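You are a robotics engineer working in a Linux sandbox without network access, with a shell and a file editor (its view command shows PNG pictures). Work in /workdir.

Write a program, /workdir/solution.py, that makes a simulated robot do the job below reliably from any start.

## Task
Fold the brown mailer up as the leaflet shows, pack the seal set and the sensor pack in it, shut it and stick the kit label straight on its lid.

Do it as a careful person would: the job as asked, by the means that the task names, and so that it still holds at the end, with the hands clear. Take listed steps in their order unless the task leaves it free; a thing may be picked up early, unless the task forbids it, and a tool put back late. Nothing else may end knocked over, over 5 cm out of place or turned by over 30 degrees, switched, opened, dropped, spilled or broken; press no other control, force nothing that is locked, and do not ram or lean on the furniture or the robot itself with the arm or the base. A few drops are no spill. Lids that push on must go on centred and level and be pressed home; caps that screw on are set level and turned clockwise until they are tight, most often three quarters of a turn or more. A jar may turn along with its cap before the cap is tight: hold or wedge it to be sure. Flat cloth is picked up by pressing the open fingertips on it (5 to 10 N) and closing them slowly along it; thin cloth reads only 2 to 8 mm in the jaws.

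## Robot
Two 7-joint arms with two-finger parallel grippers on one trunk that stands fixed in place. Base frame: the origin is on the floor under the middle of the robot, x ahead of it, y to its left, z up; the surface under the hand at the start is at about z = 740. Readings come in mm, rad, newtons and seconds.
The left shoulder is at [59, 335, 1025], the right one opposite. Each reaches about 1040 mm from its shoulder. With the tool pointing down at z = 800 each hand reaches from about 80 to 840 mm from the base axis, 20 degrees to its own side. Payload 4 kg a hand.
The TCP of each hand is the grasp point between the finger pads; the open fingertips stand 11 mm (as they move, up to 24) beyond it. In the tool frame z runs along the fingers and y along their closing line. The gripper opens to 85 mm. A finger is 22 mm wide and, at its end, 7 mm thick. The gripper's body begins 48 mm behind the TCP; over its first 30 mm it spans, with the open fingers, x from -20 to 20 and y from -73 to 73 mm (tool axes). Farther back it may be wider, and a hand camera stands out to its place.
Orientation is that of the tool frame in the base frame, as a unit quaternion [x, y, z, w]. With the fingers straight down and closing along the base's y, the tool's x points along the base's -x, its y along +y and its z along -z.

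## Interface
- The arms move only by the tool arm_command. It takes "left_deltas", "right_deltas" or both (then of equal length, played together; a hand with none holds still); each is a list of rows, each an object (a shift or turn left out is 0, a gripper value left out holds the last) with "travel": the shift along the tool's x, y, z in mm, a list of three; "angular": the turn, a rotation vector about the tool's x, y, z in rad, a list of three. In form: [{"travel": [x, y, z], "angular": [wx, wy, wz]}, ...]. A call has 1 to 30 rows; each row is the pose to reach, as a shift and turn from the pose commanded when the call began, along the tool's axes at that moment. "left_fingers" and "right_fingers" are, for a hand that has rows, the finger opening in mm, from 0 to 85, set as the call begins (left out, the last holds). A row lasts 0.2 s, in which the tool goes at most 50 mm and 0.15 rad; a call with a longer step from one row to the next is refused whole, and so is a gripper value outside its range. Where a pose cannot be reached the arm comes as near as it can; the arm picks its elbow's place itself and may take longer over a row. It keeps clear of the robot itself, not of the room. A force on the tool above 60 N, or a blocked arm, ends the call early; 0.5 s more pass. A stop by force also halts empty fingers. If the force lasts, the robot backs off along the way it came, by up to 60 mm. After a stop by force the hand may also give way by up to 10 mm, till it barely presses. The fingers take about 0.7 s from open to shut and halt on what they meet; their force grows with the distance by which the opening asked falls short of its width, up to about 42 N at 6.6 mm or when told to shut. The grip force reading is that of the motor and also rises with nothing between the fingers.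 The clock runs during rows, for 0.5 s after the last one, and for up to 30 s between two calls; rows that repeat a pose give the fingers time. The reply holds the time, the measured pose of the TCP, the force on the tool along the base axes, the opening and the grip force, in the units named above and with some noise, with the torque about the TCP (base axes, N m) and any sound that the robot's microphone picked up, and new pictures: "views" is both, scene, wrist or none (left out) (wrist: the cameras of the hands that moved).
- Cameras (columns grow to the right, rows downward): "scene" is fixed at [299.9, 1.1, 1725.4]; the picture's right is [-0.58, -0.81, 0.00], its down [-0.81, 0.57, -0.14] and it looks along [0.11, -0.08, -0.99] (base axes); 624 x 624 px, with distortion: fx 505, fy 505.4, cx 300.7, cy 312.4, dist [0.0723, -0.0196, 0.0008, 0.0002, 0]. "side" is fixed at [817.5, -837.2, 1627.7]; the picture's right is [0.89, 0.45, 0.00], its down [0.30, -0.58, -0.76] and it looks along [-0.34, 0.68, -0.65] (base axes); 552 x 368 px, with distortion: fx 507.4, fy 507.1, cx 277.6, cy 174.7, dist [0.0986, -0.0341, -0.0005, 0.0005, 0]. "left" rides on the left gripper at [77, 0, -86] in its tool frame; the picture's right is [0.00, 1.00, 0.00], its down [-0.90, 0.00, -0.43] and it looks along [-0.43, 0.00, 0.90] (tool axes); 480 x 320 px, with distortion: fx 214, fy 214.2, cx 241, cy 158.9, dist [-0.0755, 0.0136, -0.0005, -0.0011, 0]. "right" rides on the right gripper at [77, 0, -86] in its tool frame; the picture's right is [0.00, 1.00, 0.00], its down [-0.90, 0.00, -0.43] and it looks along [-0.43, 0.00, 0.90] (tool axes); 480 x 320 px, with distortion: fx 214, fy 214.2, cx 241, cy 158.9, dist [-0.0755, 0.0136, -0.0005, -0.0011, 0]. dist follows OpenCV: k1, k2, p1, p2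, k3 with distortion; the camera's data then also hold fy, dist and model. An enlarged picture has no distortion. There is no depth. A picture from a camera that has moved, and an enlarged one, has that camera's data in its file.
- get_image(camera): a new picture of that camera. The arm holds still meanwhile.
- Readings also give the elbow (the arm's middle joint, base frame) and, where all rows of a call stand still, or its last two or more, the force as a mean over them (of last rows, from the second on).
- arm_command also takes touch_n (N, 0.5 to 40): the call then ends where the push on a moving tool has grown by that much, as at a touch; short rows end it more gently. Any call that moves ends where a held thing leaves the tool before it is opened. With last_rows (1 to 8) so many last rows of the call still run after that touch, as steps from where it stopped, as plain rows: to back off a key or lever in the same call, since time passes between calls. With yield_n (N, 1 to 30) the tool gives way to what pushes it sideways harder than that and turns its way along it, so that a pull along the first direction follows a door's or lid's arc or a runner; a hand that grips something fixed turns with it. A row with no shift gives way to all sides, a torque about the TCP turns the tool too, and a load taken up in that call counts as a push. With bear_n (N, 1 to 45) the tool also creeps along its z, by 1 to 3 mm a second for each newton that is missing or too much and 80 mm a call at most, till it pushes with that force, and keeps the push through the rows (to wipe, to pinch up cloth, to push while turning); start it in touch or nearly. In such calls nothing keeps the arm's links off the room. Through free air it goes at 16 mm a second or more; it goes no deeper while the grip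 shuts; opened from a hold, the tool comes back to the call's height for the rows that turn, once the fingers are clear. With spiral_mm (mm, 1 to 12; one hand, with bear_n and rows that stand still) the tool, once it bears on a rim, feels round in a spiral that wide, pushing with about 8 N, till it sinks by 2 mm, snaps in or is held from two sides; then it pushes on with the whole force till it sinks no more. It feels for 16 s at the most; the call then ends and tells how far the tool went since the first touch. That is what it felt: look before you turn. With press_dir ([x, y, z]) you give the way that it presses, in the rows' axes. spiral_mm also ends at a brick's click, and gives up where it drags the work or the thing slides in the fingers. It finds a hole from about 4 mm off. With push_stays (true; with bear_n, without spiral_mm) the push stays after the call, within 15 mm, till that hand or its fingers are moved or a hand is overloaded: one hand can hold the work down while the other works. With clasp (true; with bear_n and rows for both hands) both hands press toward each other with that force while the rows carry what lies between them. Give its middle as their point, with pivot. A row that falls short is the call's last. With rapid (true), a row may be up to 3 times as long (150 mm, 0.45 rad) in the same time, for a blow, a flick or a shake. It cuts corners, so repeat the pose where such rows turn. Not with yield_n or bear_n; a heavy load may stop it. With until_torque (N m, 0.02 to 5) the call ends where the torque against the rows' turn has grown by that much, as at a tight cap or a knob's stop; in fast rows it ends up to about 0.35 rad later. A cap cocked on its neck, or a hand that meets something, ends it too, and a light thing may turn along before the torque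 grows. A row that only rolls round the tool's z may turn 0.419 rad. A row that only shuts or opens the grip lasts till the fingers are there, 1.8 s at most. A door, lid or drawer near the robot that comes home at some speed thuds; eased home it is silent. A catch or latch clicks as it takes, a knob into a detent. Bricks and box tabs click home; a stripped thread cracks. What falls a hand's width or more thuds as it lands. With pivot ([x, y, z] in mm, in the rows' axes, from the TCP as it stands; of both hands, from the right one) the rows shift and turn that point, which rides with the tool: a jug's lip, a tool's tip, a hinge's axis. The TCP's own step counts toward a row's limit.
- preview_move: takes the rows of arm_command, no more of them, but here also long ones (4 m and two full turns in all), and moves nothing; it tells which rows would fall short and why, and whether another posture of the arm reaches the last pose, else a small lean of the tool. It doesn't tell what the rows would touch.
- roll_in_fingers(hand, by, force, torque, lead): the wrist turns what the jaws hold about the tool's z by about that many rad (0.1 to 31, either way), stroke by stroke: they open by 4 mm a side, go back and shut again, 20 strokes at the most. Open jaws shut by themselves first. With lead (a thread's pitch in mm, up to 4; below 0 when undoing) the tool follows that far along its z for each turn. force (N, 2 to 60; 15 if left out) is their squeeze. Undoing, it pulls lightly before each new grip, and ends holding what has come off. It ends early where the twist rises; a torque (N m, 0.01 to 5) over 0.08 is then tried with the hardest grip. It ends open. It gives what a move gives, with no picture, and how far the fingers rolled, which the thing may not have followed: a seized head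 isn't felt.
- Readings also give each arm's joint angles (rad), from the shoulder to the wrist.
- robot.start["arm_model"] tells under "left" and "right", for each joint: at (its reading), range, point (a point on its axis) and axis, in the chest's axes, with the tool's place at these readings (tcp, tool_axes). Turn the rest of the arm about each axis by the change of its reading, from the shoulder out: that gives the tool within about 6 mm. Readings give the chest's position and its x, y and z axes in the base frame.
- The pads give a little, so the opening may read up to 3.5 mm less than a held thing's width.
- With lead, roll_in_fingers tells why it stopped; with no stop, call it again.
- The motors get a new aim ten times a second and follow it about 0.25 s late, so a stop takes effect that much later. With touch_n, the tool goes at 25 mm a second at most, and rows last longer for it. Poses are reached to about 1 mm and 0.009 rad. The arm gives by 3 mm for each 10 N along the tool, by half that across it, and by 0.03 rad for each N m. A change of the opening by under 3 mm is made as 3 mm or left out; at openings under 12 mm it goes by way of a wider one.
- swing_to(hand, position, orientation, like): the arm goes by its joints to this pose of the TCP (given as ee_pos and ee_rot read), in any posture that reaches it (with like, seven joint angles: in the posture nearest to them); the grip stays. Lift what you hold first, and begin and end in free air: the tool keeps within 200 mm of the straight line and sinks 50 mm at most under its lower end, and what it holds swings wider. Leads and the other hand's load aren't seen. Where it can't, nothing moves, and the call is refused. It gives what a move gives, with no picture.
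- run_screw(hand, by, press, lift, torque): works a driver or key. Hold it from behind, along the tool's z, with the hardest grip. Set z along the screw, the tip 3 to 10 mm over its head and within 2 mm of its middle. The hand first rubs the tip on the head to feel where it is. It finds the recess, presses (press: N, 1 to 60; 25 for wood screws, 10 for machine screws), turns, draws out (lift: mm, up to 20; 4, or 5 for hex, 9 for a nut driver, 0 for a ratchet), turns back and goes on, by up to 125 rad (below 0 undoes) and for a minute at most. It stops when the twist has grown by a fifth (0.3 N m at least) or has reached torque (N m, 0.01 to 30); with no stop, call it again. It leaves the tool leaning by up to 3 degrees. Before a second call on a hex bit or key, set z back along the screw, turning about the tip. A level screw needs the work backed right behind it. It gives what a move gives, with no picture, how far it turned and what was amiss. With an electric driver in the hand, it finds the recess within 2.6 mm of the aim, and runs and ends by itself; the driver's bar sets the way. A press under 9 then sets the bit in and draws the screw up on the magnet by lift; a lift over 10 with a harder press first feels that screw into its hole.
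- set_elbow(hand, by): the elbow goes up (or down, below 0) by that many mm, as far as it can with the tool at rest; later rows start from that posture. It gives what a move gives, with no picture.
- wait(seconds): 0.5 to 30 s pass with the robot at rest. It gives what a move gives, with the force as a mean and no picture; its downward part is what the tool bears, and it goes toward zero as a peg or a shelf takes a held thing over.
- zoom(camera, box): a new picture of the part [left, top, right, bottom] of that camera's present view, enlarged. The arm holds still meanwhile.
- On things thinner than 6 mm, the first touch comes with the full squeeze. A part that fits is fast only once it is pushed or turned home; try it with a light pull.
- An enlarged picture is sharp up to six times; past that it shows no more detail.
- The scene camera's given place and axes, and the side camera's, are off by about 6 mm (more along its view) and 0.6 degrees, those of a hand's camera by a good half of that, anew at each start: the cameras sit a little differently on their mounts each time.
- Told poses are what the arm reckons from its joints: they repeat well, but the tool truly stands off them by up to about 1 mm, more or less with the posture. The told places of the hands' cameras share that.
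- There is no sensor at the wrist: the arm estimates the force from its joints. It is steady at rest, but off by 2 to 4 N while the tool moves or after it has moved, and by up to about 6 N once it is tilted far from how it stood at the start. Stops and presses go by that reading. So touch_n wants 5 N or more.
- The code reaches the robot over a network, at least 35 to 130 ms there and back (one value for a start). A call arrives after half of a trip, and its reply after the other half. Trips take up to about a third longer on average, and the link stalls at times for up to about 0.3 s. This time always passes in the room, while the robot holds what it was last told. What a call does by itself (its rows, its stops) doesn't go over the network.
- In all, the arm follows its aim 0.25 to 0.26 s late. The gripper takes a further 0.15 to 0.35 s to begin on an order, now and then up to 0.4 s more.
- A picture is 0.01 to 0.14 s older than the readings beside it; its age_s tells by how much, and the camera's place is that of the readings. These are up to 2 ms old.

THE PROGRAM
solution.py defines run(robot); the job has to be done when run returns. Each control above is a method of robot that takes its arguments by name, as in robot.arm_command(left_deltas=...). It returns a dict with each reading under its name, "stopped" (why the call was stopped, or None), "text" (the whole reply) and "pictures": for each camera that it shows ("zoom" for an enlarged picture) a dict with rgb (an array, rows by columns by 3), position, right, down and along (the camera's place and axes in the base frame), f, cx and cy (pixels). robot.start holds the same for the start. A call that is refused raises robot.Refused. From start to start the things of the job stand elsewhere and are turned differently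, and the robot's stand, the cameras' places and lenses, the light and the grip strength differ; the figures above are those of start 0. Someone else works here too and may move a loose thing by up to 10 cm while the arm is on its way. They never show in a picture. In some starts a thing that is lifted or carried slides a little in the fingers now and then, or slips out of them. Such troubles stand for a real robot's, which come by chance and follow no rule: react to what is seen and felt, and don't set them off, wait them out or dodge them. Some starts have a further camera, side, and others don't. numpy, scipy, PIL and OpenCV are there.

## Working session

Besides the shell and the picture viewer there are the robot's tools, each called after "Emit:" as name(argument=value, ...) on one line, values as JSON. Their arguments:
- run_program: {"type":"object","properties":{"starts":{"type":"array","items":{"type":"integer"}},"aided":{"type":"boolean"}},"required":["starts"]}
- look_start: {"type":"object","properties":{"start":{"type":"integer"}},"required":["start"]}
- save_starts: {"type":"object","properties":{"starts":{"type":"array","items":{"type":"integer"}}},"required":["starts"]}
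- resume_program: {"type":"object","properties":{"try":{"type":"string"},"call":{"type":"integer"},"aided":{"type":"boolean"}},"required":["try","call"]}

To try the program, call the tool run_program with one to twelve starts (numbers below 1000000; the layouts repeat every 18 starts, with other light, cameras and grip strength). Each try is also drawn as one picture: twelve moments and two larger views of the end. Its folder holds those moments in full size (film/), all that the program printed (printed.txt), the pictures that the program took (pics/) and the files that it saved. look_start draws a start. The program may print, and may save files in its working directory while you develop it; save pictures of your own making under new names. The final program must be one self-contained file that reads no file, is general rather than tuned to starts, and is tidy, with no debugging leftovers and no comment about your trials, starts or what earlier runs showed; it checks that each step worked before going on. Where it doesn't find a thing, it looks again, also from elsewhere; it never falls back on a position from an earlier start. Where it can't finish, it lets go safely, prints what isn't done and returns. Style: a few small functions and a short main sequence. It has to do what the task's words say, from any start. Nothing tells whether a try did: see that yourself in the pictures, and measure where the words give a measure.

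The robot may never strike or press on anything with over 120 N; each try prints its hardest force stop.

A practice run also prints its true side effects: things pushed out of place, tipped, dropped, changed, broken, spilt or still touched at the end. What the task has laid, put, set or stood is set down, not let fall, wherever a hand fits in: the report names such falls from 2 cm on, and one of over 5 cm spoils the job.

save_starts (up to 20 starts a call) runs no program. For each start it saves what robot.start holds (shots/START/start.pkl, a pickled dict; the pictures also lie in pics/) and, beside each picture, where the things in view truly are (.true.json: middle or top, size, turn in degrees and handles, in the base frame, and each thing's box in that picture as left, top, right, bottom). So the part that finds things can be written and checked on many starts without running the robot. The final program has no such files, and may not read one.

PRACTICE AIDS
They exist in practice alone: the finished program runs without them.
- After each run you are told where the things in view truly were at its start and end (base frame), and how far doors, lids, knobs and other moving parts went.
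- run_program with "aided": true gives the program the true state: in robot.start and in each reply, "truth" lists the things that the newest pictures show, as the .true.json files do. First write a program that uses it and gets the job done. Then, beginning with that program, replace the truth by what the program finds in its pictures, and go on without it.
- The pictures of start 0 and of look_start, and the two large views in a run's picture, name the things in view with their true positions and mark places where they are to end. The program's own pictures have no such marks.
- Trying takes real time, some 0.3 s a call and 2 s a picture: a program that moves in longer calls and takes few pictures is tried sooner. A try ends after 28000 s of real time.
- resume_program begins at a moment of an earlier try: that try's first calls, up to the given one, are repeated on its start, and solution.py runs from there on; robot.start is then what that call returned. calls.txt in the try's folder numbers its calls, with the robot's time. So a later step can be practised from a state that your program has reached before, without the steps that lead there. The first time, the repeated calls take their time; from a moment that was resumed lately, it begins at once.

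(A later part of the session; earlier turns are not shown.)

```bash
cd /workdir/dev; cat core.py dbg.py
```

```text
import re

import numpy as np
import cv2
from scipy.spatial.transform import Rotation

TABLE = 740.0
CARD = 2.8
LEFT, RIGHT = -1, 1
NAME = {LEFT: "left", RIGHT: "right"}
UP = np.array([0.0, 0.0, 1.0])


class Failed(Exception):
    """A step could not be done."""


def vec(*parts):
    return np.array(parts, float)


def unit(v):
    return np.asarray(v, float) / np.linalg.norm(v)


def turn(axis, degrees):
    return Rotation.from_rotvec(unit(axis) * np.radians(degrees)).as_matrix()


def sin(degrees):
    return np.sin(np.radians(degrees))


def cos(degrees):
    return np.cos(np.radians(degrees))


def steps(first, last, step):
    return np.linspace(first, last, int(np.ceil(abs(last - first) / step)) + 1)


def finger_reach(opening):
    """How far the fingertips stand beyond the TCP."""
    return np.sqrt(57.5 ** 2 - (opening / 2 - 5.5) ** 2) - 33


def attitude(side, heading=0, out=0, back=0):
    """Tool axes in the box frame for a hand that points down. heading turns the camera from
    the lid's side outward; out and back lean the wrist outward and toward the lid."""
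    down = np.array([[0, 1, 0], [1, 0, 0], [0, 0, -1.0]])
    return turn((1, 0, 0), -back) @ turn((0, 1, 0), side * out) @ turn(UP, -side * heading) @ down


class Frame:
    """A frame on the table: x, y and the direction of its first axis in degrees."""

    def __init__(self, x, y, yaw):
        self.x, self.y, self.yaw = x, y, yaw
        self.origin = vec(x, y, TABLE)
        self.axes = turn(UP, yaw)

    def world(self, points):
        return self.origin + np.asarray(points, float) @ self.axes.T

    def local(self, points):
        return (np.asarray(points, float) - self.origin) @ self.axes

    def shifted(self, by):
        return Frame(*self.world(by)[:2], self.yaw)

    def pose(self, point, tool, opening=0, finger=None):
        """The TCP pose that puts the middle of the fingertips at a point or, with a direction
        given as finger, the inner tip edge of the finger on that side."""
        offset = vec(0, 0, finger_reach(opening))
        if finger is not None:
            offset[1] = np.sign(tool[:, 1] @ finger) * opening / 2
        return self.world(point - tool @ offset), self.axes @ tool


class Arms:
    """Moves both hands through absolute poses."""

    def __init__(self, robot):
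        self.robot = robot
        self.reply = robot.start
        self.aim = {side: self.pose(side) for side in NAME}

    def read(self, side, what):
        return np.array(self.reply[f"{NAME[side]}_{what}"], float)

    def pose(self, side):
        return self.read(side, "ee_pos"), Rotation.from_quat(self.read(side, "ee_rot")).as_matrix()

    def tip(self, side, finger=None):
        position, axes = self.pose(side)
        opening = max(float(self.read(side, "grip_width")), 0)
        across = 0 if finger is None else np.sign(axes[:, 1] @ finger) * opening / 2
        return position + axes @ vec(0, across, finger_reach(opening))

    def rows(self, side, poses, step):
        rows, (p0, r0) = [], self.aim[side]
        for p, r in poses if isinstance(poses, list) else [poses]:
            swing = Rotation.from_matrix(r0.T @ r).as_rotvec()
            count = int(np.ceil(max(np.linalg.norm(p - p0) / step, np.linalg.norm(swing) / 0.13, 1e-6)))
            for share in np.arange(1, count + 1) / count:
                rows.append((p0 + share * (p - p0), r0 @ Rotation.from_rotvec(share * swing).as_matrix()))
            p0, r0 = p, r
        return rows

    def move(self, paths, step=35, fingers=None, **options):
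        """Plays {side: pose or list of poses}; fingers is {side: opening}. False if it ended early."""
        fingers = fingers or {}
        rows = {side: self.rows(side, poses, step) for side, poses in paths.items()}
        for side in fingers:
            rows.setdefault(side, [self.aim[side]] * 4)
        count = max(map(len, rows.values()))
        rows = {side: r + r[-1:] * (count - len(r)) for side, r in rows.items()}
        for first in range(0, count, 30):
            call = dict(options)
            for side, path in rows.items():
                p0, r0 = self.aim[side]
                call[NAME[side] + "_deltas"] = [
                    {"travel": (r0.T @ (p - p0)).tolist(),
                     "angular": Rotation.from_matrix(r0.T @ r).as_rotvec().tolist()}
                    for p, r in path[first:first + 30]]
                if side in fingers and first == 0:
                    call[NAME[side] + "_fingers"] = float(fingers[side])
            self.reply = self.robot.arm_command(**call)
            short = self.reply["stopped"] or "out of reach" in self.reply["text"]
            for side, path in rows.items():
                self.aim[side] = self.pose(side) if short or "bear_n" in options else path[first:first + 30][-1]
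            let_go = re.search(r"in row (\d+).*held thing left", self.reply["text"])
            if let_go:
                done = min(first + int(let_go[1]), count - 1)
                return self.move({side: path[done:] for side, path in rows.items()}, step, **options)
            if short:
                return False
        return True

    def settle(self, *sides):
        """In free air: takes the measured poses as the commanded ones."""
        for side in sides:
            self.aim[side] = self.pose(side)

    def swing(self, side, pose, like):
        self.reply = self.robot.swing_to(hand=NAME[side], position=pose[0].tolist(), like=list(like),
                                         orientation=Rotation.from_matrix(pose[1]).as_quat().tolist())
        self.settle(side)

    def bear(self, side, force):
        """Presses straight down and stays so."""
        down = self.aim[side][1].T @ -UP
        self.move({side: [self.aim[side]] * 8}, bear_n=force, push_stays=True, press_dir=down.tolist())

    def shifted(self, side, by):
        return self.aim[side][0] + by, self.aim[side][1]


import time
from PIL import Image
np.set_printoptions(precision=1, suppress=True, linewidth=200)
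SHORT = {'front wall':'F','back wall':'B','lid':'lid','tuck flap':'tuck','left front ear':'lfe','right front ear':'rfe','left back ear':'lbe','right back ear':'rbe',
 'left outer wall':'lO','left wall top':'lT','left inner wall':'lI','right outer wall':'rO','right wall top':'rT','right inner wall':'rI','left lid wing':'lW','right lid wing':'rW'}
class Spy:
    """Wraps the robot: prints odd replies, keeps the truth."""
    def __init__(s, robot):
        s.r = robot; s.start = robot.start; s.Refused = robot.Refused; s.T = {}; s.n = 0; s.calls = 0; s.cams = {}; s.t0 = time.time(); s.note(robot.start); s.last = robot.start
    def note(s, r):
        for t in r.get('truth') or []: s.T[t['name']] = t
    def __getattr__(s, name):
        def call(**a):
            r = getattr(s.r, name)(**a); s.calls += 1; s.note(r)
            if 'left_ee_pos' in r: s.last = r
            if name not in ('arm_command', 'swing_to') and re.search('click|sound|thud', r['text']): print(f'   !!#{s.calls}', name, [l for l in r['text'].split('\n') if re.search('click|sound|thud', l)])
            if name in ('arm_command', 'swing_to'):
                extra = [l for l in r['text'].split('\n') if not l.startswith(('t:', 'left_', 'right_', 'chest', 'truth')) and 'joints allow' not in l]
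                t = ' | '.join(extra).replace("the force on the tool changed by as much as was asked; the commanded pose now lies on the row's line, as far along as the tool got", 'touch')
                if t: print(f'   !#{s.calls}', t[:260])
            return r
        return call
    def state(s, arms, box, name=''):
        print(f"{name} #{s.calls} t={s.last['t']:.0f}", *[f"{'LR'[h>0]}{box.local(arms.tip(h))} F{box.axes.T @ arms.read(h,'force')} w{float(arms.read(h,'grip_width')):.0f} j7={arms.read(h,'joint angles')[6]:.1f}" for h in NAME])
    def snap(s, box, name='', cam='scene', at=(0,30,30), size=200, save=True, quiet=False):
        if cam not in s.cams: s.cams[cam] = s.get_image(camera=cam)['pictures'][cam]
        c = s.cams[cam]; d = box.world(at) - c['position']; z = d @ c['along']
        q = np.array([c['f'] * (d @ c['right']) / z + c['cx'], c['f'] * (d @ c['down']) / z + c['cy']]); k = size * c['f'] / z
        H, W = c['rgb'].shape[:2]
        r = s.zoom(camera=cam, box=[int(max(0,q[0]-k)), int(max(0,q[1]-k)), int(min(W,q[0]+k)), int(min(H,q[1]+k))])
        if save:
            im = r['pictures']['zoom']['rgb'].copy(); cv2.putText(im, f'{s.n} {name}', (5, 22), 0, 0.8, (255,255,0), 2)
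            Image.fromarray(im).save(f's{s.n:02d}.jpg', quality=88); s.n += 1
        T = r.get('truth') or []
        m = [t for t in T if t['name'] == 'brown mailer']
        ms = f"base{box.local(m[0]['centre'])} dyaw{m[0]['yaw']-box.yaw:.0f} tilt{m[0]['tilt']}" if m else ''
        if not quiet: print(f'  [{s.n-1} {name}]', ms, ' '.join(f"{v}={t['now']:.0f}" for k, v in SHORT.items() for t in T if t['name'] == 'brown mailer ' + k and abs(t['now']) > 1.5))
        return T
    def set(s, **k): pass
    def angle(s, short):
        return [s.T.get('brown mailer ' + k, {}).get('now') for k, v in SHORT.items() if v == short][0]
    def true_frame(s, box=None):
        T = s.start.get('truth') if box is None else None
        for cam in ('scene', 'side'):
            if T and any(t['name'] == 'brown mailer' for t in T): break
            T = s.snap(box, cam=cam, save=False, quiet=True) if box is not None else s.get_image(camera=cam).get('truth')
        T = {t['name']: t for t in T}; m = T['brown mailer']
        A, B = [(0, 0)], [m['centre'][:2]]
        for n, p in (('front wall', (0,-51.5)), ('back wall', (0,51.5)), ('left outer wall', (-88,0)), ('right outer wall', (88,0))):
            if 'brown mailer ' + n in T: A.append(p); B.append(T['brown mailer ' + n]['pivot'][:2])
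        A = np.array(A, float) @ [1, 1j]; B = np.array(B, float) @ [1, 1j]
        z = ((B - B.mean()) * np.conj(A - A.mean())).sum() + 6000 * np.exp(1j * np.radians(m['yaw'])); z /= abs(z)
        o = B.mean() - z * A.mean()
        return Frame(o.real, o.imag, np.degrees(np.angle(z)))
```

```bash
cd /workdir/dev; cat fold.py shut.py
```

```text
U, V = vec(1, 0, 0), vec(0, 1, 0)
FRONT, BACK = vec(0, -51.5, 0), vec(0, 51.5, 0)
READY = [0, 0.4, 0, 1.7, 0, 1.1, 0]
AHEAD = Frame(0, 0, -90)

def get_ready(arms):
    """Both hands beside the work, high up, with the wrists in the middle of their range."""
    ready = {side: AHEAD.pose(vec(side * 300, 450, 290), attitude(side)) for side in NAME}
    arms.move({side: (ready[side][0], arms.aim[side][1]) for side in NAME}, fingers={LEFT: 0, RIGHT: 0})
    for side in NAME:
        arms.swing(side, ready[side], READY)

def arc(hinge, outward, radius, angle):
    return hinge + radius * (outward * cos(angle) + UP * sin(angle))

def lowest(tool, opening=0):
    """How far the lowest corner of the fingertips is under their middle."""
    return 11 * abs(tool[2, 0]) + (opening / 2 + 7) * abs(tool[2, 1])

def hold_down(arms, box, side, point, tool, opening=0, force=30):
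    point = point + lowest(tool, opening) * UP
    arms.move({side: box.pose(point + 30 * UP, tool, opening)}, fingers={side: opening})
    arms.move({side: box.pose(point + (CARD + 0.5) * UP, tool, opening)}, step=10)
    arms.bear(side, force)
    return box.world(point)

def rise(arms, *sides, by=60):
    arms.move({side: arms.shifted(side, by * UP) for side in sides})
    arms.settle(*sides)


def drag(arms, box, goal, g):
    pivot = vec(0, 60, 0)
    a, b, by = box.world(pivot), goal.world(pivot), goal.yaw - box.yaw
    def both(share, z):
        frame = Frame(*(a + share * (b - a))[:2], -90 + by * (share - 0.5))
        return {s: frame.pose(vec(s * 72, 0, z + lowest(attitude(s, 0, 18))), attitude(s, 0, 18)) for s in NAME}
    arms.move(both(0, 140)); arms.move(both(0, 12)); arms.move(both(0, -5), step=4); g.state(arms, box, 'drag')
    for k0, k1 in ((0, 0.5), (0.5, 1)):
        path = [both(k, -5) for k in steps(k0, k1, 0.05)]
        arms.move({s: [p[s] for p in path] for s in NAME}, step=15); g.state(arms, box, 'drag'); g.snap(goal, save=False)
    arms.move(both(1, 10), step=4); arms.move(both(1, 120))

def edge_lift(arms, box, side, heading, lean, opening, edge, outward, length, bite, angle, g):
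    """Bites a panel's flat edge with one fingertip and swings it up about its crease."""
    tool = turn(np.cross(UP, outward), lean) @ attitude(side, heading)
    at = lambda point: box.pose(point, tool, opening, outward)
    edge = edge + (7 * sin(lean) - 1) * UP
    arms.move({side: [at(edge + 10 * outward + 70 * UP), at(edge + 10 * outward + 5 * UP)]}, fingers={side: opening})
    arms.move({side: [at(edge + 9 * outward), at(edge - bite * outward)]}, step=3); g.state(arms, box, 'edge')
    felt = (box.local(arms.tip(side, box.axes @ outward)) - edge) @ outward; print('felt', felt)
    hinge = edge + (felt - length) * outward
    arms.move({side: [at(arc(hinge, outward, length - 0.75 * bite, a)) for a in steps(0, angle, 4)]}); g.state(arms, box, 'lift')
    g.snap(box, 'lift', save=False)
    arms.move({side: [at(arc(hinge, outward, length + 22, angle - 8)), at(arc(hinge, outward, length + 22, angle - 8) + 25 * UP)]})
    g.snap(box, 'free', save=False)

def fold_front(arms, box, g):
    hold = attitude(LEFT, 0, 25, 10)
    arms.move({RIGHT: box.pose(vec(70, -100, 110), attitude(RIGHT, 90)), LEFT: box.pose(vec(-20, 24, 100), hold)})
    held = hold_down(arms, box, LEFT, vec(5, 24, 0), hold); g.state(arms, box, 'hold')
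    now = lambda: box.shifted((arms.tip(LEFT) - held) @ box.axes)
    edge_lift(arms, now(), RIGHT, 90, 14, 30, vec(25, -107.6, 0), -V, 56, 15, 56, g)
    tool = attitude(RIGHT, 90, 10, -25); h = FRONT + vec(50, 0, 1.4); frame = now()
    P = lambda p: frame.pose(p, tool, 0, -V)
    arms.move({RIGHT: [P(vec(50, -128, 45)), P(vec(50, -122, 7))]}, fingers={RIGHT: 0})
    path = [arc(h, -V, np.interp(a, (20, 90), (48, 44)), a) for a in steps(20, 170, 7)]
    arms.move({RIGHT: [P(vec(50, -108, 7))] + [P(p) for p in path]}, step=8); g.state(arms, box, '170'); g.snap(frame, save=False)
    arms.move({RIGHT: [P(arc(h, -V, 44, a)) for a in steps(160, 50, 12)] + [P(vec(50, -95, 100))]})
    frame = now()
    rise(arms, LEFT, by=110); g.snap(frame, 'free')
    return frame

def fold_back(arms, box, g):
    hold = attitude(LEFT, 90, 20, 0)
    arms.move({LEFT: box.pose(vec(-165, 0, 100), hold, 75), RIGHT: box.pose(vec(40, 100, 110), attitude(RIGHT, 90))}, fingers={LEFT: 75, RIGHT: 60})
    held = hold_down(arms, box, LEFT, vec(-165, 0, 0), hold, 75); g.state(arms, box, 'hold')
    now = lambda: box.shifted((arms.tip(LEFT) - held) @ box.axes)
    for k in range(3):
        edge_lift(arms, now(), RIGHT, 90, 6, 60, vec(-20, 258, 0), V, 206.5, 7, 90, g)
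        if g.angle('B') > 20: break
        arms.move({RIGHT: box.pose(vec(-20, 240, 120), attitude(RIGHT, 90))})
    g.snap(now(), 'free')
    return now()

def overfold_back(arms, box, g):
    hinge = BACK + vec(-20, 0, 1.4)
    def at(angle, radius):
        tool = attitude(RIGHT, 90, 0, np.interp(angle, (35, 95), (0, 25)))
        return box.pose(arc(hinge, V, radius, angle) + np.interp(angle, (100, 150), (10, 0)) * V, tool)
    way = [at(a, np.interp(a, (95, 105, 115, 130), (186, 150, 100, 58))) for a in steps(15, 174, 3)]
    arms.move({RIGHT: [at(60, 240), at(35, 235), at(15, 222)]}, fingers={RIGHT: 0})
    for a, b in ((0, 46), (46, 51), (51, 99)):
        arms.move({RIGHT: way[a:b]}, step=15); g.state(arms, box, f'back {15+3*b}'); g.snap(box, 'back', save=b > 60)
    arms.move({RIGHT: way[:14:-2] + [at(65, 240)]}); g.snap(box, 'free')

def fold_ear(arms, box, side, end, g):
    def at(u, inside, z=14):
        out, back = (50, np.interp(inside, (-50, 0), (8, 0))) if end > 0 else (np.interp(u, (62, 112), (50, 35)), np.interp(inside, (-20, 30), (15, 0)))
        return vec(side * u, end * (51.5 - inside), z), out, back
    def pose(point, out, back):
        return box.pose(point, attitude(side, 0, out, back))
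    go = lambda *p: pose(*at(*p))
    press = lambda inside, lean: pose(at(60, inside)[0], 50, -end * lean)
    arms.move({side: [go(180, -46, 120), go(145, -46, 46), go(112, -46)]}, fingers={side: 0})
    arms.move({side: [go(112, 0), go(108, 26), go(85, 32), go(62, 32), press(22, 10), press(13, 15)]}, step=10); g.state(arms, box, 'ear'); g.snap(box, 'ear', save=False)
    arms.move({side: [press(24, 8), go(62, 34), go(62, 52 + 6 * end, 20), go(135, 52 + 6 * end, 80), go(180, 52, 120)]}); g.snap(box, 'free', save=False)

def nudge_wall(arms, box, side, end, angle, g):
    """Pushes the front or back wall up to an angle from outside."""
    tool = attitude(side, 0, 40, 10)
    def at(u, gap, z=42):
        return box.pose(vec(side * u, end * (65 + z / np.tan(np.radians(angle)) + gap), z), tool)
    arms.move({side: [at(170, 35, 110), at(130, 35, 60), at(68, 35)]}, fingers={side: 0})
    arms.move({side: at(68, 0)}, step=8); g.snap(box, 'nudge', save=False)
    arms.move({side: [at(68, 30), at(130, 35, 60), at(170, 35, 110)]}); g.snap(box, 'nudge', save=False)

def hold_front(arms, box, side, g):
    hold = attitude(side, 90, 20)
    at = lambda u, z: box.pose(vec(side * u, -51.5, z), hold)
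    arms.move({side: [box.pose(vec(side * 150, -80, 130), hold), at(65, 100), at(48, 70)]}, fingers={side: 50})
    arms.move({side: at(34, 30)}, step=15)
    arms.move({side: [at(34, 30)] * 6}, fingers={side: 0.5}); g.state(arms, box, 'grip'); print(arms.read(side, 'grip_force'))
    arms.move({side: [at(34, 26)] * 2}); g.state(arms, box, 'grip'); g.snap(box, 'grip', save=False)

def free_front(arms, box, side):
    hold = attitude(side, 90, 20)
    arms.move({side: [arms.shifted(side, 3 * UP)] * 3}, fingers={side: 30})
    arms.move({side: [box.pose(vec(side * 50, -55, 75), hold), box.pose(vec(side * 150, -80, 130), hold)]})

def roll_side(arms, box, side, g):
    out = side * U; frame = box
    arms.move({side: box.pose(vec(side * 200, -26, 110), attitude(side, 0, 14))})
    edge_lift(arms, box, side, 0, 14, 30, vec(side * 206.5, -25, 0), out, 60, 8, 40, g)
    hinge = vec(side * 88, -18, 1.4)
    def at(s, z, lean, opening, finger, back=0):
        return frame.pose(hinge + s * out + z * UP, attitude(side, 0, lean, back), opening, finger * out)
    top = lambda a, w: at(52 + 61.5 * cos(a), max(61.5 * sin(a) - 19, 1.5), 14, w, 1)
    arms.move({side: [at(128, 40, 14, 46, 1), at(126, 2, 14, 46, 1)]}, fingers={side: 46})
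    arms.move({side: [top(a, 46) for a in steps(15, 75, 5)]}, step=6); g.snap(frame, 'top75', save=False)
    arms.move({side: [top(75, 24)] * 3 + [at(58 + 44 * cos(a), 44 * sin(a), 14, 24, 1) for a in steps(80, 105, 5)]}, fingers={side: 24}, step=6); g.snap(frame, 'top105', save=False)
    arms.move({side: [at(68 * cos(a), 68 * sin(a), 14, 24, 1, np.interp(a, (50, 100), (0, -18))) for a in steps(45, 120, 5)]}, step=6); g.state(arms, frame, 'L'); g.snap(frame, 'L')
    arms.move({side: [at(-10, 88, 14, 24, 1, -18), at(30, 100, 14, 24, 1, -18), at(45, 125, 14, 24, 1, -12)]}); g.snap(frame, 'free', save=False)
    push = lambda s, z, lean=15, w=55, back=-17: at(s, z, lean, w, -1, back)
    arms.move({side: [push(85, 125, back=-5), push(85, 85, back=-5)]}, fingers={side: 55})
    arms.move({side: [push(45, 85, back=-12), push(0, 88), push(-25, 80)]}, step=10); g.snap(frame, 'up', save=False)
    arms.move({side: [push(-44, 64)]}, step=8); g.snap(frame, 'over', save=False)
    arms.move({side: [push(-50, 52), push(-50, 38, 0)]}, step=8); g.state(arms, frame, 'down'); g.snap(frame, 'down', save=False)
    for w, z in ((36, 30), (22, 30), (12, 30), (8, 30)):
        arms.move({side: [push(min(1.5, w / 2 - 3.5) - w, z, 0, w, -17)] * 4}, fingers={side: w})
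    g.state(arms, frame, f'w{w}'); g.snap(frame, f'w{w}', save=False)
    arms.move({side: push(-7.5, 21, 0, 8, -17)}, step=3); g.state(arms, frame, 'drag'); g.snap(frame, 'drag', save=False)
    arms.move({side: [arms.aim[side]] * 3}, fingers={side: 26})
    rise(arms, side, by=56); g.snap(frame, 'free', save=False)
    press = lambda z: frame.pose(vec(side * 81, -14, z), attitude(side, 0, 6, -18))
    arms.move({side: [press(80)] * 4}, fingers={side: 0})
    for z in (57, 50, 44):
        arms.move({side: [press(z + 4), press(z), press(z)]}, step=8); g.state(arms, frame, f'press{z}'); g.snap(frame, save=False)
    arms.move({side: [press(70), frame.pose(vec(side * 130, -40, 110), attitude(side, 0, 6, -18))]}); g.snap(frame, 'free', save=False)

def pack_one(arms, box, item, width, place, g):
    yaw = (item['yaw'] + 90) % 180 - 90
    at = Frame(*item['centre'][:2], yaw - 90); tool = attitude(LEFT, 0, 0, -28)
    arms.move({LEFT: [box.pose(vec(-220, 10, 170), tool), at.pose(vec(0, 0, 150), tool, width), at.pose(vec(0, 0, 40), tool, width)]}, fingers={LEFT: width + 25})
    arms.move({LEFT: at.pose(vec(0, 0, 7.5), tool, width)}, step=12)
    arms.move({LEFT: [arms.aim[LEFT]] * 5}, fingers={LEFT: width - 5})
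    g.state(arms, at, 'grip'); print(arms.read(LEFT, 'grip_force'))
    f0 = arms.read(LEFT, 'force')
    arms.move({LEFT: [at.pose(vec(0, 0, 150), tool, width), box.pose(vec(-220, 10, 170), tool, width), box.pose(vec(-60, -30, 110), tool, width), box.pose(vec(place, -5, 90), tool, width), box.pose(vec(place, 2, 60), tool, width)]}); g.state(arms, box, 'over')
    arms.move({LEFT: box.pose(vec(place, 2, 7.5 + CARD), tool, width)}, step=12); g.state(arms, box, 'down')
    arms.move({LEFT: [arms.aim[LEFT]] * 3}, fingers={LEFT: width + 7})
    arms.move({LEFT: [box.pose(vec(place, 2, 45), tool, width)]})

def pack(arms, box, g):
    tool = attitude(LEFT, 0, 0, -28)
    pack_one(arms, box, g.T['seal set'], 50, -14, g)
    arms.move({LEFT: [box.pose(vec(0, 2, 50), tool)] * 4}, fingers={LEFT: 0})
    arms.move({LEFT: [box.pose(vec(30, 6, 45), tool), box.pose(vec(30, 6, 10), tool), box.pose(vec(-9, 6, 10), tool), box.pose(vec(5, 6, 12), tool), box.pose(vec(5, -5, 80), tool), box.pose(vec(-20, -30, 110), tool)]}, step=12)
    pack_one(arms, box, g.T['sensor pack'], 40, 20, g)
    arms.move({LEFT: [box.pose(vec(20, -5, 80), tool), box.pose(vec(0, -30, 110), tool), box.pose(vec(-220, 10, 170), tool)]})
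    T = g.snap(box, 'packed', save=False)
    for t in T:
        if t['name'] in ('seal set', 'sensor pack'): print(t['name'], box.local(t['centre']), t['yaw'] - box.yaw)

LID_HINGE = vec(0, 51.5, 58.5)

def wing_pose(box, side, lid, wing, s=58, lean=4):
    along, under = arc(0, -V, 1, lid), arc(0, -V, 1, lid - 90)
    out = side * U * cos(wing) + under * sin(wing)
    z, x = -along * cos(lean) - out * sin(lean), along * sin(lean) - out * cos(lean)
    return box.pose(LID_HINGE + s * along + side * 77 * U + 33 * out, np.column_stack([x, np.cross(z, x), z]))

def fold_wings(arms, box, g):
    def go(*points, step=35, **k):
        arms.move({s: [wing_pose(box, s, *p) for p in points] for s in NAME}, step=step, **k)
    arms.move({s: [box.pose(vec(s * 210, 0, 200), attitude(s, -45, 10)), box.pose(vec(s * 150, 35, 190), attitude(s, -90, 8))] for s in NAME}, fingers={LEFT: 60, RIGHT: 60})
    go((82, 0, 115), (82, 0), step=20)
    go(*[(82, 0)] * 6, fingers={LEFT: 0.5, RIGHT: 0.5}); g.state(arms, box, 'grip'); g.snap(box, 'grip', save=False)
    box = Frame(450, 0, -90); go((82, 0), step=12)
    for a0, a1 in ((0, 50), (50, 95)):
        g.set(lW=a1, rW=a1)
        go(*[(82, a) for a in steps(a0, a1, 6)]); g.state(arms, box, f'wings {a1}'); g.snap(box, 'wings', save=a1 > 60, cam='side', size=150, at=(0, 20, 100))
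    for t0, t1 in ((82, 65), (65, 45)):
        g.set(lid=90 - t1)
        go(*[(t, 95) for t in steps(t0, t1, 3)]); g.state(arms, box, f'lid {t1}'); g.snap(box, 'lid', save=t1 < 60, cam='side', size=150, at=(0, 20, 100))
    go(*[(45, 92)] * 4, fingers={LEFT: 14, RIGHT: 14})
    go((48, 90, 100), (55, 80, 160), step=15)
    arms.move({s: box.pose(vec(s * 200, -30, 220), attitude(s, 0, 10)) for s in NAME}); g.snap(box, 'free', size=150); g.snap(box, 'free', cam='side', size=150, at=(0, 20, 100))
    return box
```

```bash
cd /workdir/dev; for f in m1 m2 m3 m6 m7 m8 m9 m10; do echo "# ---- $f"; cat $f.py; done; echo; cat /tmp/t.py; cat sheet.py
```

```text
# ---- m1
def run(robot):
    g = Spy(robot); arms = Arms(g); box = g.true_frame()
    get_ready(arms)
    goal = Frame(390, 20, -90); drag(arms, box, goal, g); box = g.true_frame(goal); print(box.x, box.y, box.yaw, '#', g.calls)
    box = fold_front(arms, box, g); print('#', g.calls)
    box = fold_back(arms, g.true_frame(box), g)
# ---- m2
def run(robot):
    g = Spy(robot); arms = Arms(g); box = g.true_frame(Frame(410, 14, -94))
    overfold_back(arms, box.shifted(-3 * V), g); box = g.true_frame(box); print('#', g.calls)
    arms.move({RIGHT: [box.pose(vec(190, 110, 220), attitude(RIGHT, 45, 25))]})
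    fold_ear(arms, box, RIGHT, 1, g); box = g.true_frame(box)
    fold_ear(arms, box, RIGHT, -1, g); g.snap(box, 'end')
    hold = attitude(RIGHT, 90, 12)
    arms.move({RIGHT: box.pose(vec(172, -5, 110), hold, 75)}, fingers={RIGHT: 75})
    hold_down(arms, box, RIGHT, vec(172, 0, 0), hold, 75); rise(arms, LEFT, by=100); box = g.true_frame(box); print('#', g.calls)
    fold_ear(arms, box, LEFT, -1, g); box = g.true_frame(box)
    fold_ear(arms, box, LEFT, 1, g); g.snap(box, 'end'); print('#', g.calls)
    t = attitude(LEFT, 0, 20, 20)
    arms.move({LEFT: [box.pose(vec(-170, 130, 120), t), box.pose(vec(-60, 130, 45), t), box.pose(vec(-60, 100, 45), t)]})
    arms.move({LEFT: box.pose(vec(-60, 63, 45), t)}, step=8); g.snap(box, 'push', save=False)
    arms.move({LEFT: box.pose(vec(-60, 100, 45), t)}, step=8); g.snap(box, 'free')
# ---- m3
def run(robot):
    g = Spy(robot); arms = Arms(g); box = g.true_frame(Frame(410, 14, -94))
    nudge_wall(arms, box, LEFT, 1, 82, g); nudge_wall(arms, box, LEFT, -1, 90, g)
    rise(arms, RIGHT, by=100); print('#', g.calls)
    roll_side(arms, box, LEFT, g)
# ---- m6

def main(arms, box, g):
    arms.move({RIGHT: box.pose(vec(200, -20, 160), attitude(RIGHT, 45, 20))})
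    hold_front(arms, box, LEFT, g)
    roll_side(arms, box, RIGHT, g)
    arms.move({RIGHT: box.pose(vec(260, -20, 200), attitude(RIGHT, 0, 20))})
    free_front(arms, box, LEFT); print('#', g.calls)
    g.snap(box, 'rolled')
    g.T['seal set'] = dict(centre=[433, 320, 748], yaw=-65); g.T['sensor pack'] = dict(centre=[667, 178, 748], yaw=58)
    pack(arms, box, g)

def run(robot):
    g = Spy(robot); arms = Arms(g); main(arms, g.true_frame(Frame(410, 14, -94)), g)
# ---- m7

def main(arms, box, g):
    side = RIGHT
    at = lambda v, z, back, w: box.pose(vec(side * min(84.6, 89.5 - w / 2 + 3.5), v, z), attitude(side, 0, 0, back), w)
    arms.move({side: [at(-5, 32, -25, 20), at(22, 30, -38, 20)]}, step=10); g.state(arms, box, 'lean'); g.snap(box, save=False)
    arms.move({side: [at(22, 30, -38, 9)] * 5}, fingers={side: 8.5}); g.state(arms, box, 'w9'); g.snap(box, save=False)
    for z in (22, 18, 14, 10, 6, 2, -2):
        arms.move({side: [at(22, z, -38, 9)] * 2}); g.state(arms, box, f'z{z}'); g.snap(box, save=False)
        if 'click' in arms.reply['text'] or arms.read(side, 'force')[2] > 46: break
    g.snap(box, 'pressed', cam='side', at=(80, 0, 40), size=110)
    arms.move({side: [at(22, 22, -38, 9)] * 4}, fingers={side: 26})
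    arms.move({side: [at(10, 75, -30, 9), box.pose(vec(150, -20, 130), attitude(side, 0, 6, -15))]}); g.snap(box, 'free')

def run(robot):
    g = Spy(robot); arms = Arms(g); box = Frame(411, 13, -94.7); g.snap(box, save=False); main(arms, box, g)
# ---- m8

def fold_wings(arms, box, g):
    def both(u, v, z, out=55):
        return {s: box.pose(vec(s * u, v, z), attitude(s, 0, out, 0)) for s in NAME}
    def go(*points, step=35, **k):
        arms.move({s: [both(*p)[s] for p in points] for s in NAME}, step=step, **k)
    go((190, 20, 150), (165, 95, 115), (117, 95, 106), fingers={LEFT: 0, RIGHT: 0})
    for p in ((117, 45, 106), (116, 28, 103), (108, 12, 99), (96, 0, 96), (82, -10, 95), (66, -16, 94)):
        go(p, step=8); g.state(arms, box, str(p)); g.snap(box, str(p), save=p[0] in (108, 66), size=150)

def main(arms, box, g):
    arms.move({RIGHT: box.pose(vec(260, -20, 200), attitude(RIGHT, 0, 20))})
    free_front(arms, box, LEFT); print('#', g.calls)
    g.T['seal set'] = dict(centre=[433, 320, 748], yaw=-65); g.T['sensor pack'] = dict(centre=[667, 178, 748], yaw=58)
    pack(arms, box, g); print('#', g.calls)
    fold_wings(arms, box, g)

def run(robot):
    g = Spy(robot); arms = Arms(g); box = Frame(412.5, 11.5, -94.7); main(arms, box, g)
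# ---- m9

def run(robot):
    g = Spy(robot); arms = Arms(g); box = g.true_frame(Frame(418, 9, -92)); print(box.x, box.y, box.yaw)
    for j in robot.start['arm_model']['left']['joints'] if 'joints' in robot.start['arm_model']['left'] else [robot.start['arm_model']['left']]: print(str(j)[:900])
    fold_wings(arms, box, g)
# ---- m10

def run(robot):
    g = Spy(robot); arms = Arms(g); box = Frame(450, 0, -90)
    def go(*points, step=35, **k):
        arms.move({s: [wing_pose(box, s, *p) for p in points] for s in NAME}, step=step, **k)
    for s in NAME: print(arms.read(s, 'joint angles'))
    go(*[(45, 93)] * 4, fingers={LEFT: 12, RIGHT: 12}); g.snap(box, 'open', save=False)
    go((45, 91, 80), step=10); g.snap(box, 's80', save=False)
    go((45, 91, 100), step=10); g.snap(box, 's100', cam='side', size=150, at=(0, 20, 100))
    arms.move({s: arms.shifted(s, box.axes @ (s * 130 * U)) for s in NAME}); g.snap(box, 'out', cam='side', size=150, at=(0, 20, 100))
    for s in NAME: print(arms.read(s, 'joint angles'))
    print('#', g.calls)
    arms.move({s: box.pose(vec(s * 230, 0, 180), attitude(s, 0, 20)) for s in NAME}); g.snap(box, 'free', save=False)
    for s in NAME: print(arms.read(s, 'joint angles'))
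    for name, x in (('cam up', UP), ('cam back', V), ('cam front', -V)):
        tool = np.column_stack([x, np.cross(U, x), U]); p, r = box.pose(vec(-55, -20, 140), tool); p0, r0 = arms.aim[LEFT]
        pr = robot.preview_move(left_deltas=[{"travel": (r0.T @ (p - p0)).tolist(), "angular": Rotation.from_matrix(r0.T @ r).as_rotvec().tolist()}])
        print(name, pr['text'][:300])

import sys; sys.path.insert(0,'/workdir/dev')
from dry import *
E=load('core.py','fold.py','shut.py'); globals().update({k:v for k,v in E.items() if not k.startswith('__')})
box=Frame(410,14,-94)
ang=dict(F=90,B=90,lid=8,lO=90,lT=81,lI=98,lfe=90,rfe=90,lbe=90,rbe=90,rO=90,rT=80,rI=100)
d=Dry(box,{LEFT:box.pose(vec(-220,10,170),attitude(LEFT,0,0,-28)),RIGHT:box.pose(vec(260,-20,200),attitude(RIGHT,0,20),22)},ang,skip=('rfe','rbe','lfe','lbe','base'))
fold_wings(Arms(d),box,d)
import sys,glob,os
from PIL import Image
d=sorted(glob.glob('/workdir/runs/*'),key=lambda p:int(os.path.basename(p).split('_')[0]))[-1]
a=sys.argv[1:]
if a and a[0][0]=='r': d=glob.glob('/workdir/runs/'+a.pop(0)[1:]+'*')[0]
fs=sorted(glob.glob(d+'/s*.jpg'))
if a: fs=[fs[int(i)] for i in a]
n=len(fs); cols=min(n,4 if n>6 else 3); rows=-(-n//cols); S=min(624,1600//cols)
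W=Image.new('RGB',(cols*S,rows*S))
for j,f in enumerate(fs):
    im=Image.open(f); k=S/max(im.size); im=im.resize((int(im.size[0]*k),int(im.size[1]*k)),Image.LANCZOS); W.paste(im,((j%cols)*S,(j//cols)*S))
W.save('/workdir/tmp/sheet.png'); print(d,n)
```

```bash
cd /workdir/dev; cat geom.py dry.py
```

```text
"""Offline clearance model."""
import numpy as np, sys
sys.path.insert(0, '/workdir/dev')
from core import *
def hand_boxes(w):
    tip = finger_reach(w); h = w / 2; B = []
    def box(name, lo, hi): B.append((name, (np.array(lo, float) + hi) / 2, np.eye(3), (np.array(hi, float) - lo) / 2))
    def link(name, a, b, hx, t):
        a, b = np.array(a, float), np.array(b, float); d = unit(b - a)
        B.append((name, vec(0, *(a + b) / 2), np.array([[1,0,0],[0,d[1],d[0]],[0,-d[0],d[1]]]), vec(hx, t, np.linalg.norm(b - a) / 2 + t * 0.7)))
    q = 0.8 * (1 - w / 85)
    for s in (-1, 1):
        o = lambda a, b: sorted((s * a, s * b))
        y = o(h, h + 7); box('pad', (-11, y[0], tip - 37.5), (11, y[1], tip))
        y = o(h + 7, h + 13); box('finger', (-7.5, y[0], tip - 42), (7.5, y[1], tip - 6.5))
        j = (s * (h + 7.5), tip - 44.5); k = (s * (h + 25.5), tip - 51)
        e = (s * (30.6 + 31.5 * np.cos(q) + 4.1 * np.sin(q)), -83.5 + 31.5 * np.sin(q) - 4.1 * np.cos(q))
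        link('follower', j, k, 13.5, 6); link('inner', j, (s * 13.2, -77.5), 19.5, 6); link('coupler', k, e, 13.5, 6); link('driver', e, (s * 30.6, -83.5), 8, 7)
    box('palm', (-18, -20, -75), (18, 20, -49)); box('palm2', (-20, -42, -105), (20, 42, -70))
    for a in (0, 45):
        B.append(('base', vec(0, 0, -190), turn(UP, a), vec(33, 33, 86)))
    box('wrist', (-46, -46, -355), (46, 46, -265))
    box('backbox', (-57, -14, -120), (-31, 14, -82)); box('vision', (30, -46, -168), (80, 46, -143))
    B.append(('camera', vec(79, 0, -101), turn((0,1,0), -25), vec(13, 13, 13))); B.append(('bracket', vec(50, 0, -117), turn((0,1,0), -25), vec(20, 5, 4)))
    return B
def placed(pose, w):
    p, R = pose
    return [(n, p + R @ c, R @ A, h) for n, c, A, h in hand_boxes(w)]
def box_points(b, d=5):
    n, c, A, h = b; g = [np.linspace(-x, x, max(2, int(2 * x / d) + 1)) for x in h]
    P = np.stack(np.meshgrid(*g, indexing='ij'), -1).reshape(-1, 3); P = P[(np.abs(np.abs(P) - h) < 1e-6).any(1)]
    return c + P @ A.T
def sdf(b, P):
    n, c, A, h = b; q = np.abs((P - c) @ A) - h
def hands_gap(a, b):
    best = (1e9, '', '')
    for x in a:
        near = [y for y in b if np.linalg.norm(x[1] - y[1]) - np.linalg.norm(x[3]) - np.linalg.norm(y[3]) < best[0]]
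        if near:
            P = box_points(x, 7)
            for y in near: best = min(best, (round(float(sdf(y, P).min()), 1), x[0], y[0]))
    return best
import cv2
def panels(a):
    """name -> (origin, e1, e2 (outward), polygon) in the box frame for hinge angles a."""
    g = lambda k: a.get(k, 0); out = {}
    def child(name, par, at, out2, ang, poly):
        o, e1, e2 = par; n = np.cross(e1, e2); n = n * par_sign[id(par)]
        d = out2[0] * e1 + out2[1] * e2; t = abs(out2[1]) * e1 + abs(out2[0]) * e2
        f = (o + at[0] * e1 + at[1] * e2, t, d * cos(ang) + n * sin(ang)); nn = n * cos(ang) - d * sin(ang)
        par_sign[id(f)] = np.sign(np.cross(f[1], f[2]) @ nn); out[name] = (*f, np.array(poly, float)); keep.append(f); return f
    base = (vec(0,0,1.4), vec(1,0,0), vec(0,1,0)); par_sign = {id(base): 1}; keep = [base]
    out['base'] = (*base, np.array([(-88,-51.5),(88,-51.5),(88,51.5),(-88,51.5)]))
    rect = lambda w, l: [(-w,0),(w,0),(w,l),(-w,l)]
    F = child('F', base, (0,-51.5), (0,-1), g('F'), rect(85, 56)); Bk = child('B', base, (0,51.5), (0,1), g('B'), rect(85, 57))
    L = child('lid', Bk, (0,57), (0,1), g('lid'), rect(77, 99.7)); child('tuck', L, (0,99.7), (0,1), g('tuck'), [(-72,0),(72,0),(72,30),(65,44),(50,50),(-50,50),(-65,44),(-72,30)])
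    ear = [(2,0),(2,42.5),(6,46.5),(38,46.5),(53,21),(54.5,0)]
    for s, k in ((-1,'l'), (1,'r')):
        child(k+'fe', F, (85*s,0), (s,0), g(k+'fe'), ear); child(k+'be', Bk, (85*s,0), (s,0), g(k+'be'), ear)
        child(k+'W', L, (77*s,0), (s,0), g(k+'W'), [(0.5,0),(5.5,16),(12,25),(19.5,32),(36.5,44),(44,47.5),(74.5,47.5),(92,0)])
        O = child(k+'O', base, (88*s,0), (s,0), g(k+'O'), rect(52.5, 57)); T = child(k+'T', O, (0,57), (0,1), g(k+'T'), rect(48, 7))
        child(k+'I', T, (0,7), (0,1), g(k+'I'), [(-48,0),(48,0),(45.5,54.5),(-45.5,54.5)])
    return out
_grid = {}
def panel_points(name, pan):
    o, e1, e2, poly = pan
    if name not in _grid:
        c = poly.astype('f4'); G = [(x, y) for x in np.arange(-90, 95, 4.) for y in np.arange(-52, 101, 4.) if cv2.pointPolygonTest(c, (x, y), False) > 0]
        for p, q in zip(poly, np.roll(poly, -1, 0)): G += list(np.linspace(p, q, int(np.linalg.norm(q - p) / 2) + 2))
        _grid[name] = np.array(G)
    G = _grid[name]; return o + G[:, :1] * e1 + G[:, 1:] * e2
def card_gaps(hand, ang, limit=6):
    res = []
    for name, pan in panels(ang).items():
        P = panel_points(name, pan); d = min((round(float(sdf(b, P).min()) - 1.4, 1), b[0]) for b in hand)
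        if d[0] < limit: res.append(f'{name}:{d[1]}{d[0]}')
    z = min((round(float(box_points(b, 100)[:, 2].min()), 1), b[0]) for b in hand)
    if z[0] < limit: res.append(f'table:{z[1]}{z[0]}')
    return ' '.join(res)
class Local(Frame):
    def __init__(s): Frame.__init__(s, 0, 0, 0); s.origin = vec(0, 0, 0)
LB = Local()
def hand(point, tool, w=0, finger=None): return placed(LB.pose(np.array(point, float), tool, w, finger), w)
def arc(h, d, r, a): return np.array(h, float) + r * (np.array(d) * cos(a) + UP * sin(a))
def sweep(H, base, key, angles, names):
    best = (99,)
    for a in angles:
        for name, pan in panels({**base, key: a}).items():
            if name in names:
                P = panel_points(name, pan); best = min(best, min((round(float(sdf(b, P).min()) - 1.4, 1), b[0], name, a) for b in H))
    return best
def wrist_reach(side, box, point, tool, w=0, finger=None):
    p, R = box.pose(np.array(point, float), tool, w, finger); return round(float(np.linalg.norm(p - 309.5 * R[:, 2] - vec(59, -335 * side, 1025))))
"""Dry run: integrates the rows, prints the gaps between hands and card."""
import sys; sys.path.insert(0, '/workdir/dev')
import geom as G
import numpy as np
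from scipy.spatial.transform import Rotation as Ro
N = {'left': -1, 'right': 1}
class Dry:
    Refused = Exception; hands = True
    def __init__(s, box, poses, ang, limit=8, skip=()):
        s.box, s.ang, s.limit, s.skip = box, dict(ang), limit, set(skip)
        s.P = {n: poses[k] for n, k in N.items()}; s.w = {'left': 0., 'right': 0.}; s.n = 0; s.start = s.reply(); s.calls = 0; s.T = {}
    def reply(s):
        r = {'stopped': None, 'text': '', 't': 0, 'pictures': {}}
        for n in N:
            r[n + '_ee_pos'] = s.P[n][0].tolist(); r[n + '_ee_rot'] = Ro.from_matrix(s.P[n][1]).as_quat().tolist()
            r[n + '_grip_width'] = s.w[n]; r[n + '_force'] = [0, 0, 0]; r[n + '_joint angles'] = [0] * 7; r[n + '_grip_force'] = 0
        return r
    def hand(s, n):
        p, R = s.P[n]; return G.placed((s.box.local(p), s.box.axes.T @ R), s.w[n])
    def arm_command(s, **a):
        s.n += 1; P0 = dict(s.P); best = {}; reach = []
        pans = {k: G.panel_points(k, p) for k, p in G.panels(s.ang).items() if k not in s.skip}
        for n in N:
            if n + '_fingers' in a: s.w[n] = a[n + '_fingers']
        count = max(len(a.get(n + '_deltas', [])) for n in N); last = {}
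        for i in range(count):
            moved = False
            for n in N:
                if n + '_deltas' in a:
                    d = a[n + '_deltas'][i]; p, R = P0[n]
                    assert np.linalg.norm(p + R @ d['travel'] - s.P[n][0]) < 50.01
                    new = (p + R @ d['travel'], R @ Ro.from_rotvec(d['angular']).as_matrix()); old = s.P[n]
                    if i and np.allclose(new[0], old[0]) and np.allclose(new[1], old[1]): continue
                    moved = True
                    for k in ((0.5, 1) if np.linalg.norm(new[0] - old[0]) > 16 else (1,)):
                        s.P[n] = (old[0] + k * (new[0] - old[0]), new[1]); H = s.hand(n)
                        for name, Q in pans.items():
                            c = Q.mean(0); r = np.linalg.norm(Q - c, axis=1).max()
                            for b in H:
                                if np.linalg.norm(b[1] - c) - r - np.linalg.norm(b[3]) < s.limit:
                                    g = float(G.sdf(b, Q).min()) - 1.4
                                    if g < best.get((n, name), (s.limit,))[0]: best[n, name] = (g, b[0], i)
                        z = min((float(b[1][2] - np.abs(b[2][2]) @ b[3]), b[0]) for b in H if b[0] not in ('pad', 'finger'))
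                        if z[0] < best.get((n, 'table'), (s.limit,))[0]: best[n, 'table'] = (*z, i)
                    w = np.linalg.norm(new[0] - 309.5 * new[1][:, 2] - [59, -335 * N[n], 1025]); 
                    if not 265 < w < 715: reach.append(f'{n[0]}{w:.0f}')
            if moved and s.hands and np.linalg.norm(s.P['left'][0] - s.P['right'][0]) < 330 and (i % 3 == 0 or i == count - 1):
                g = G.hands_gap(s.hand('left'), s.hand('right'))
                if g[0] < best.get(('h', 'ands'), (25,))[0]: best['h', 'ands'] = (g[0], g[1] + '/' + g[2], i)
        ends = ' '.join(f"{n[0].upper()}{np.round(s.box.local(s.P[n][0] + s.P[n][1][:, 2] * G.finger_reach(s.w[n]))).astype(int).tolist()}w{s.w[n]:.0f}" for n in N if n + '_deltas' in a)
        if best or reach: print(f'#{s.n} {ends} ({count}):', ' '.join(f'{k[0][0]}.{k[1]}={v[0]:.0f}({v[1]}@{v[2]})' for k, v in best.items()), 'REACH ' + reach[0] + '..' + reach[-1] if reach else '')
        return s.reply()
    def state(s, *a, **k): pass
    def set(s, **k): s.ang.update(k)
    def snap(s, *a, **k): return []
def load(*files):
    env = {}
    exec('\n'.join(open('/workdir/dev/' + f).read() for f in files), env); return env
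```

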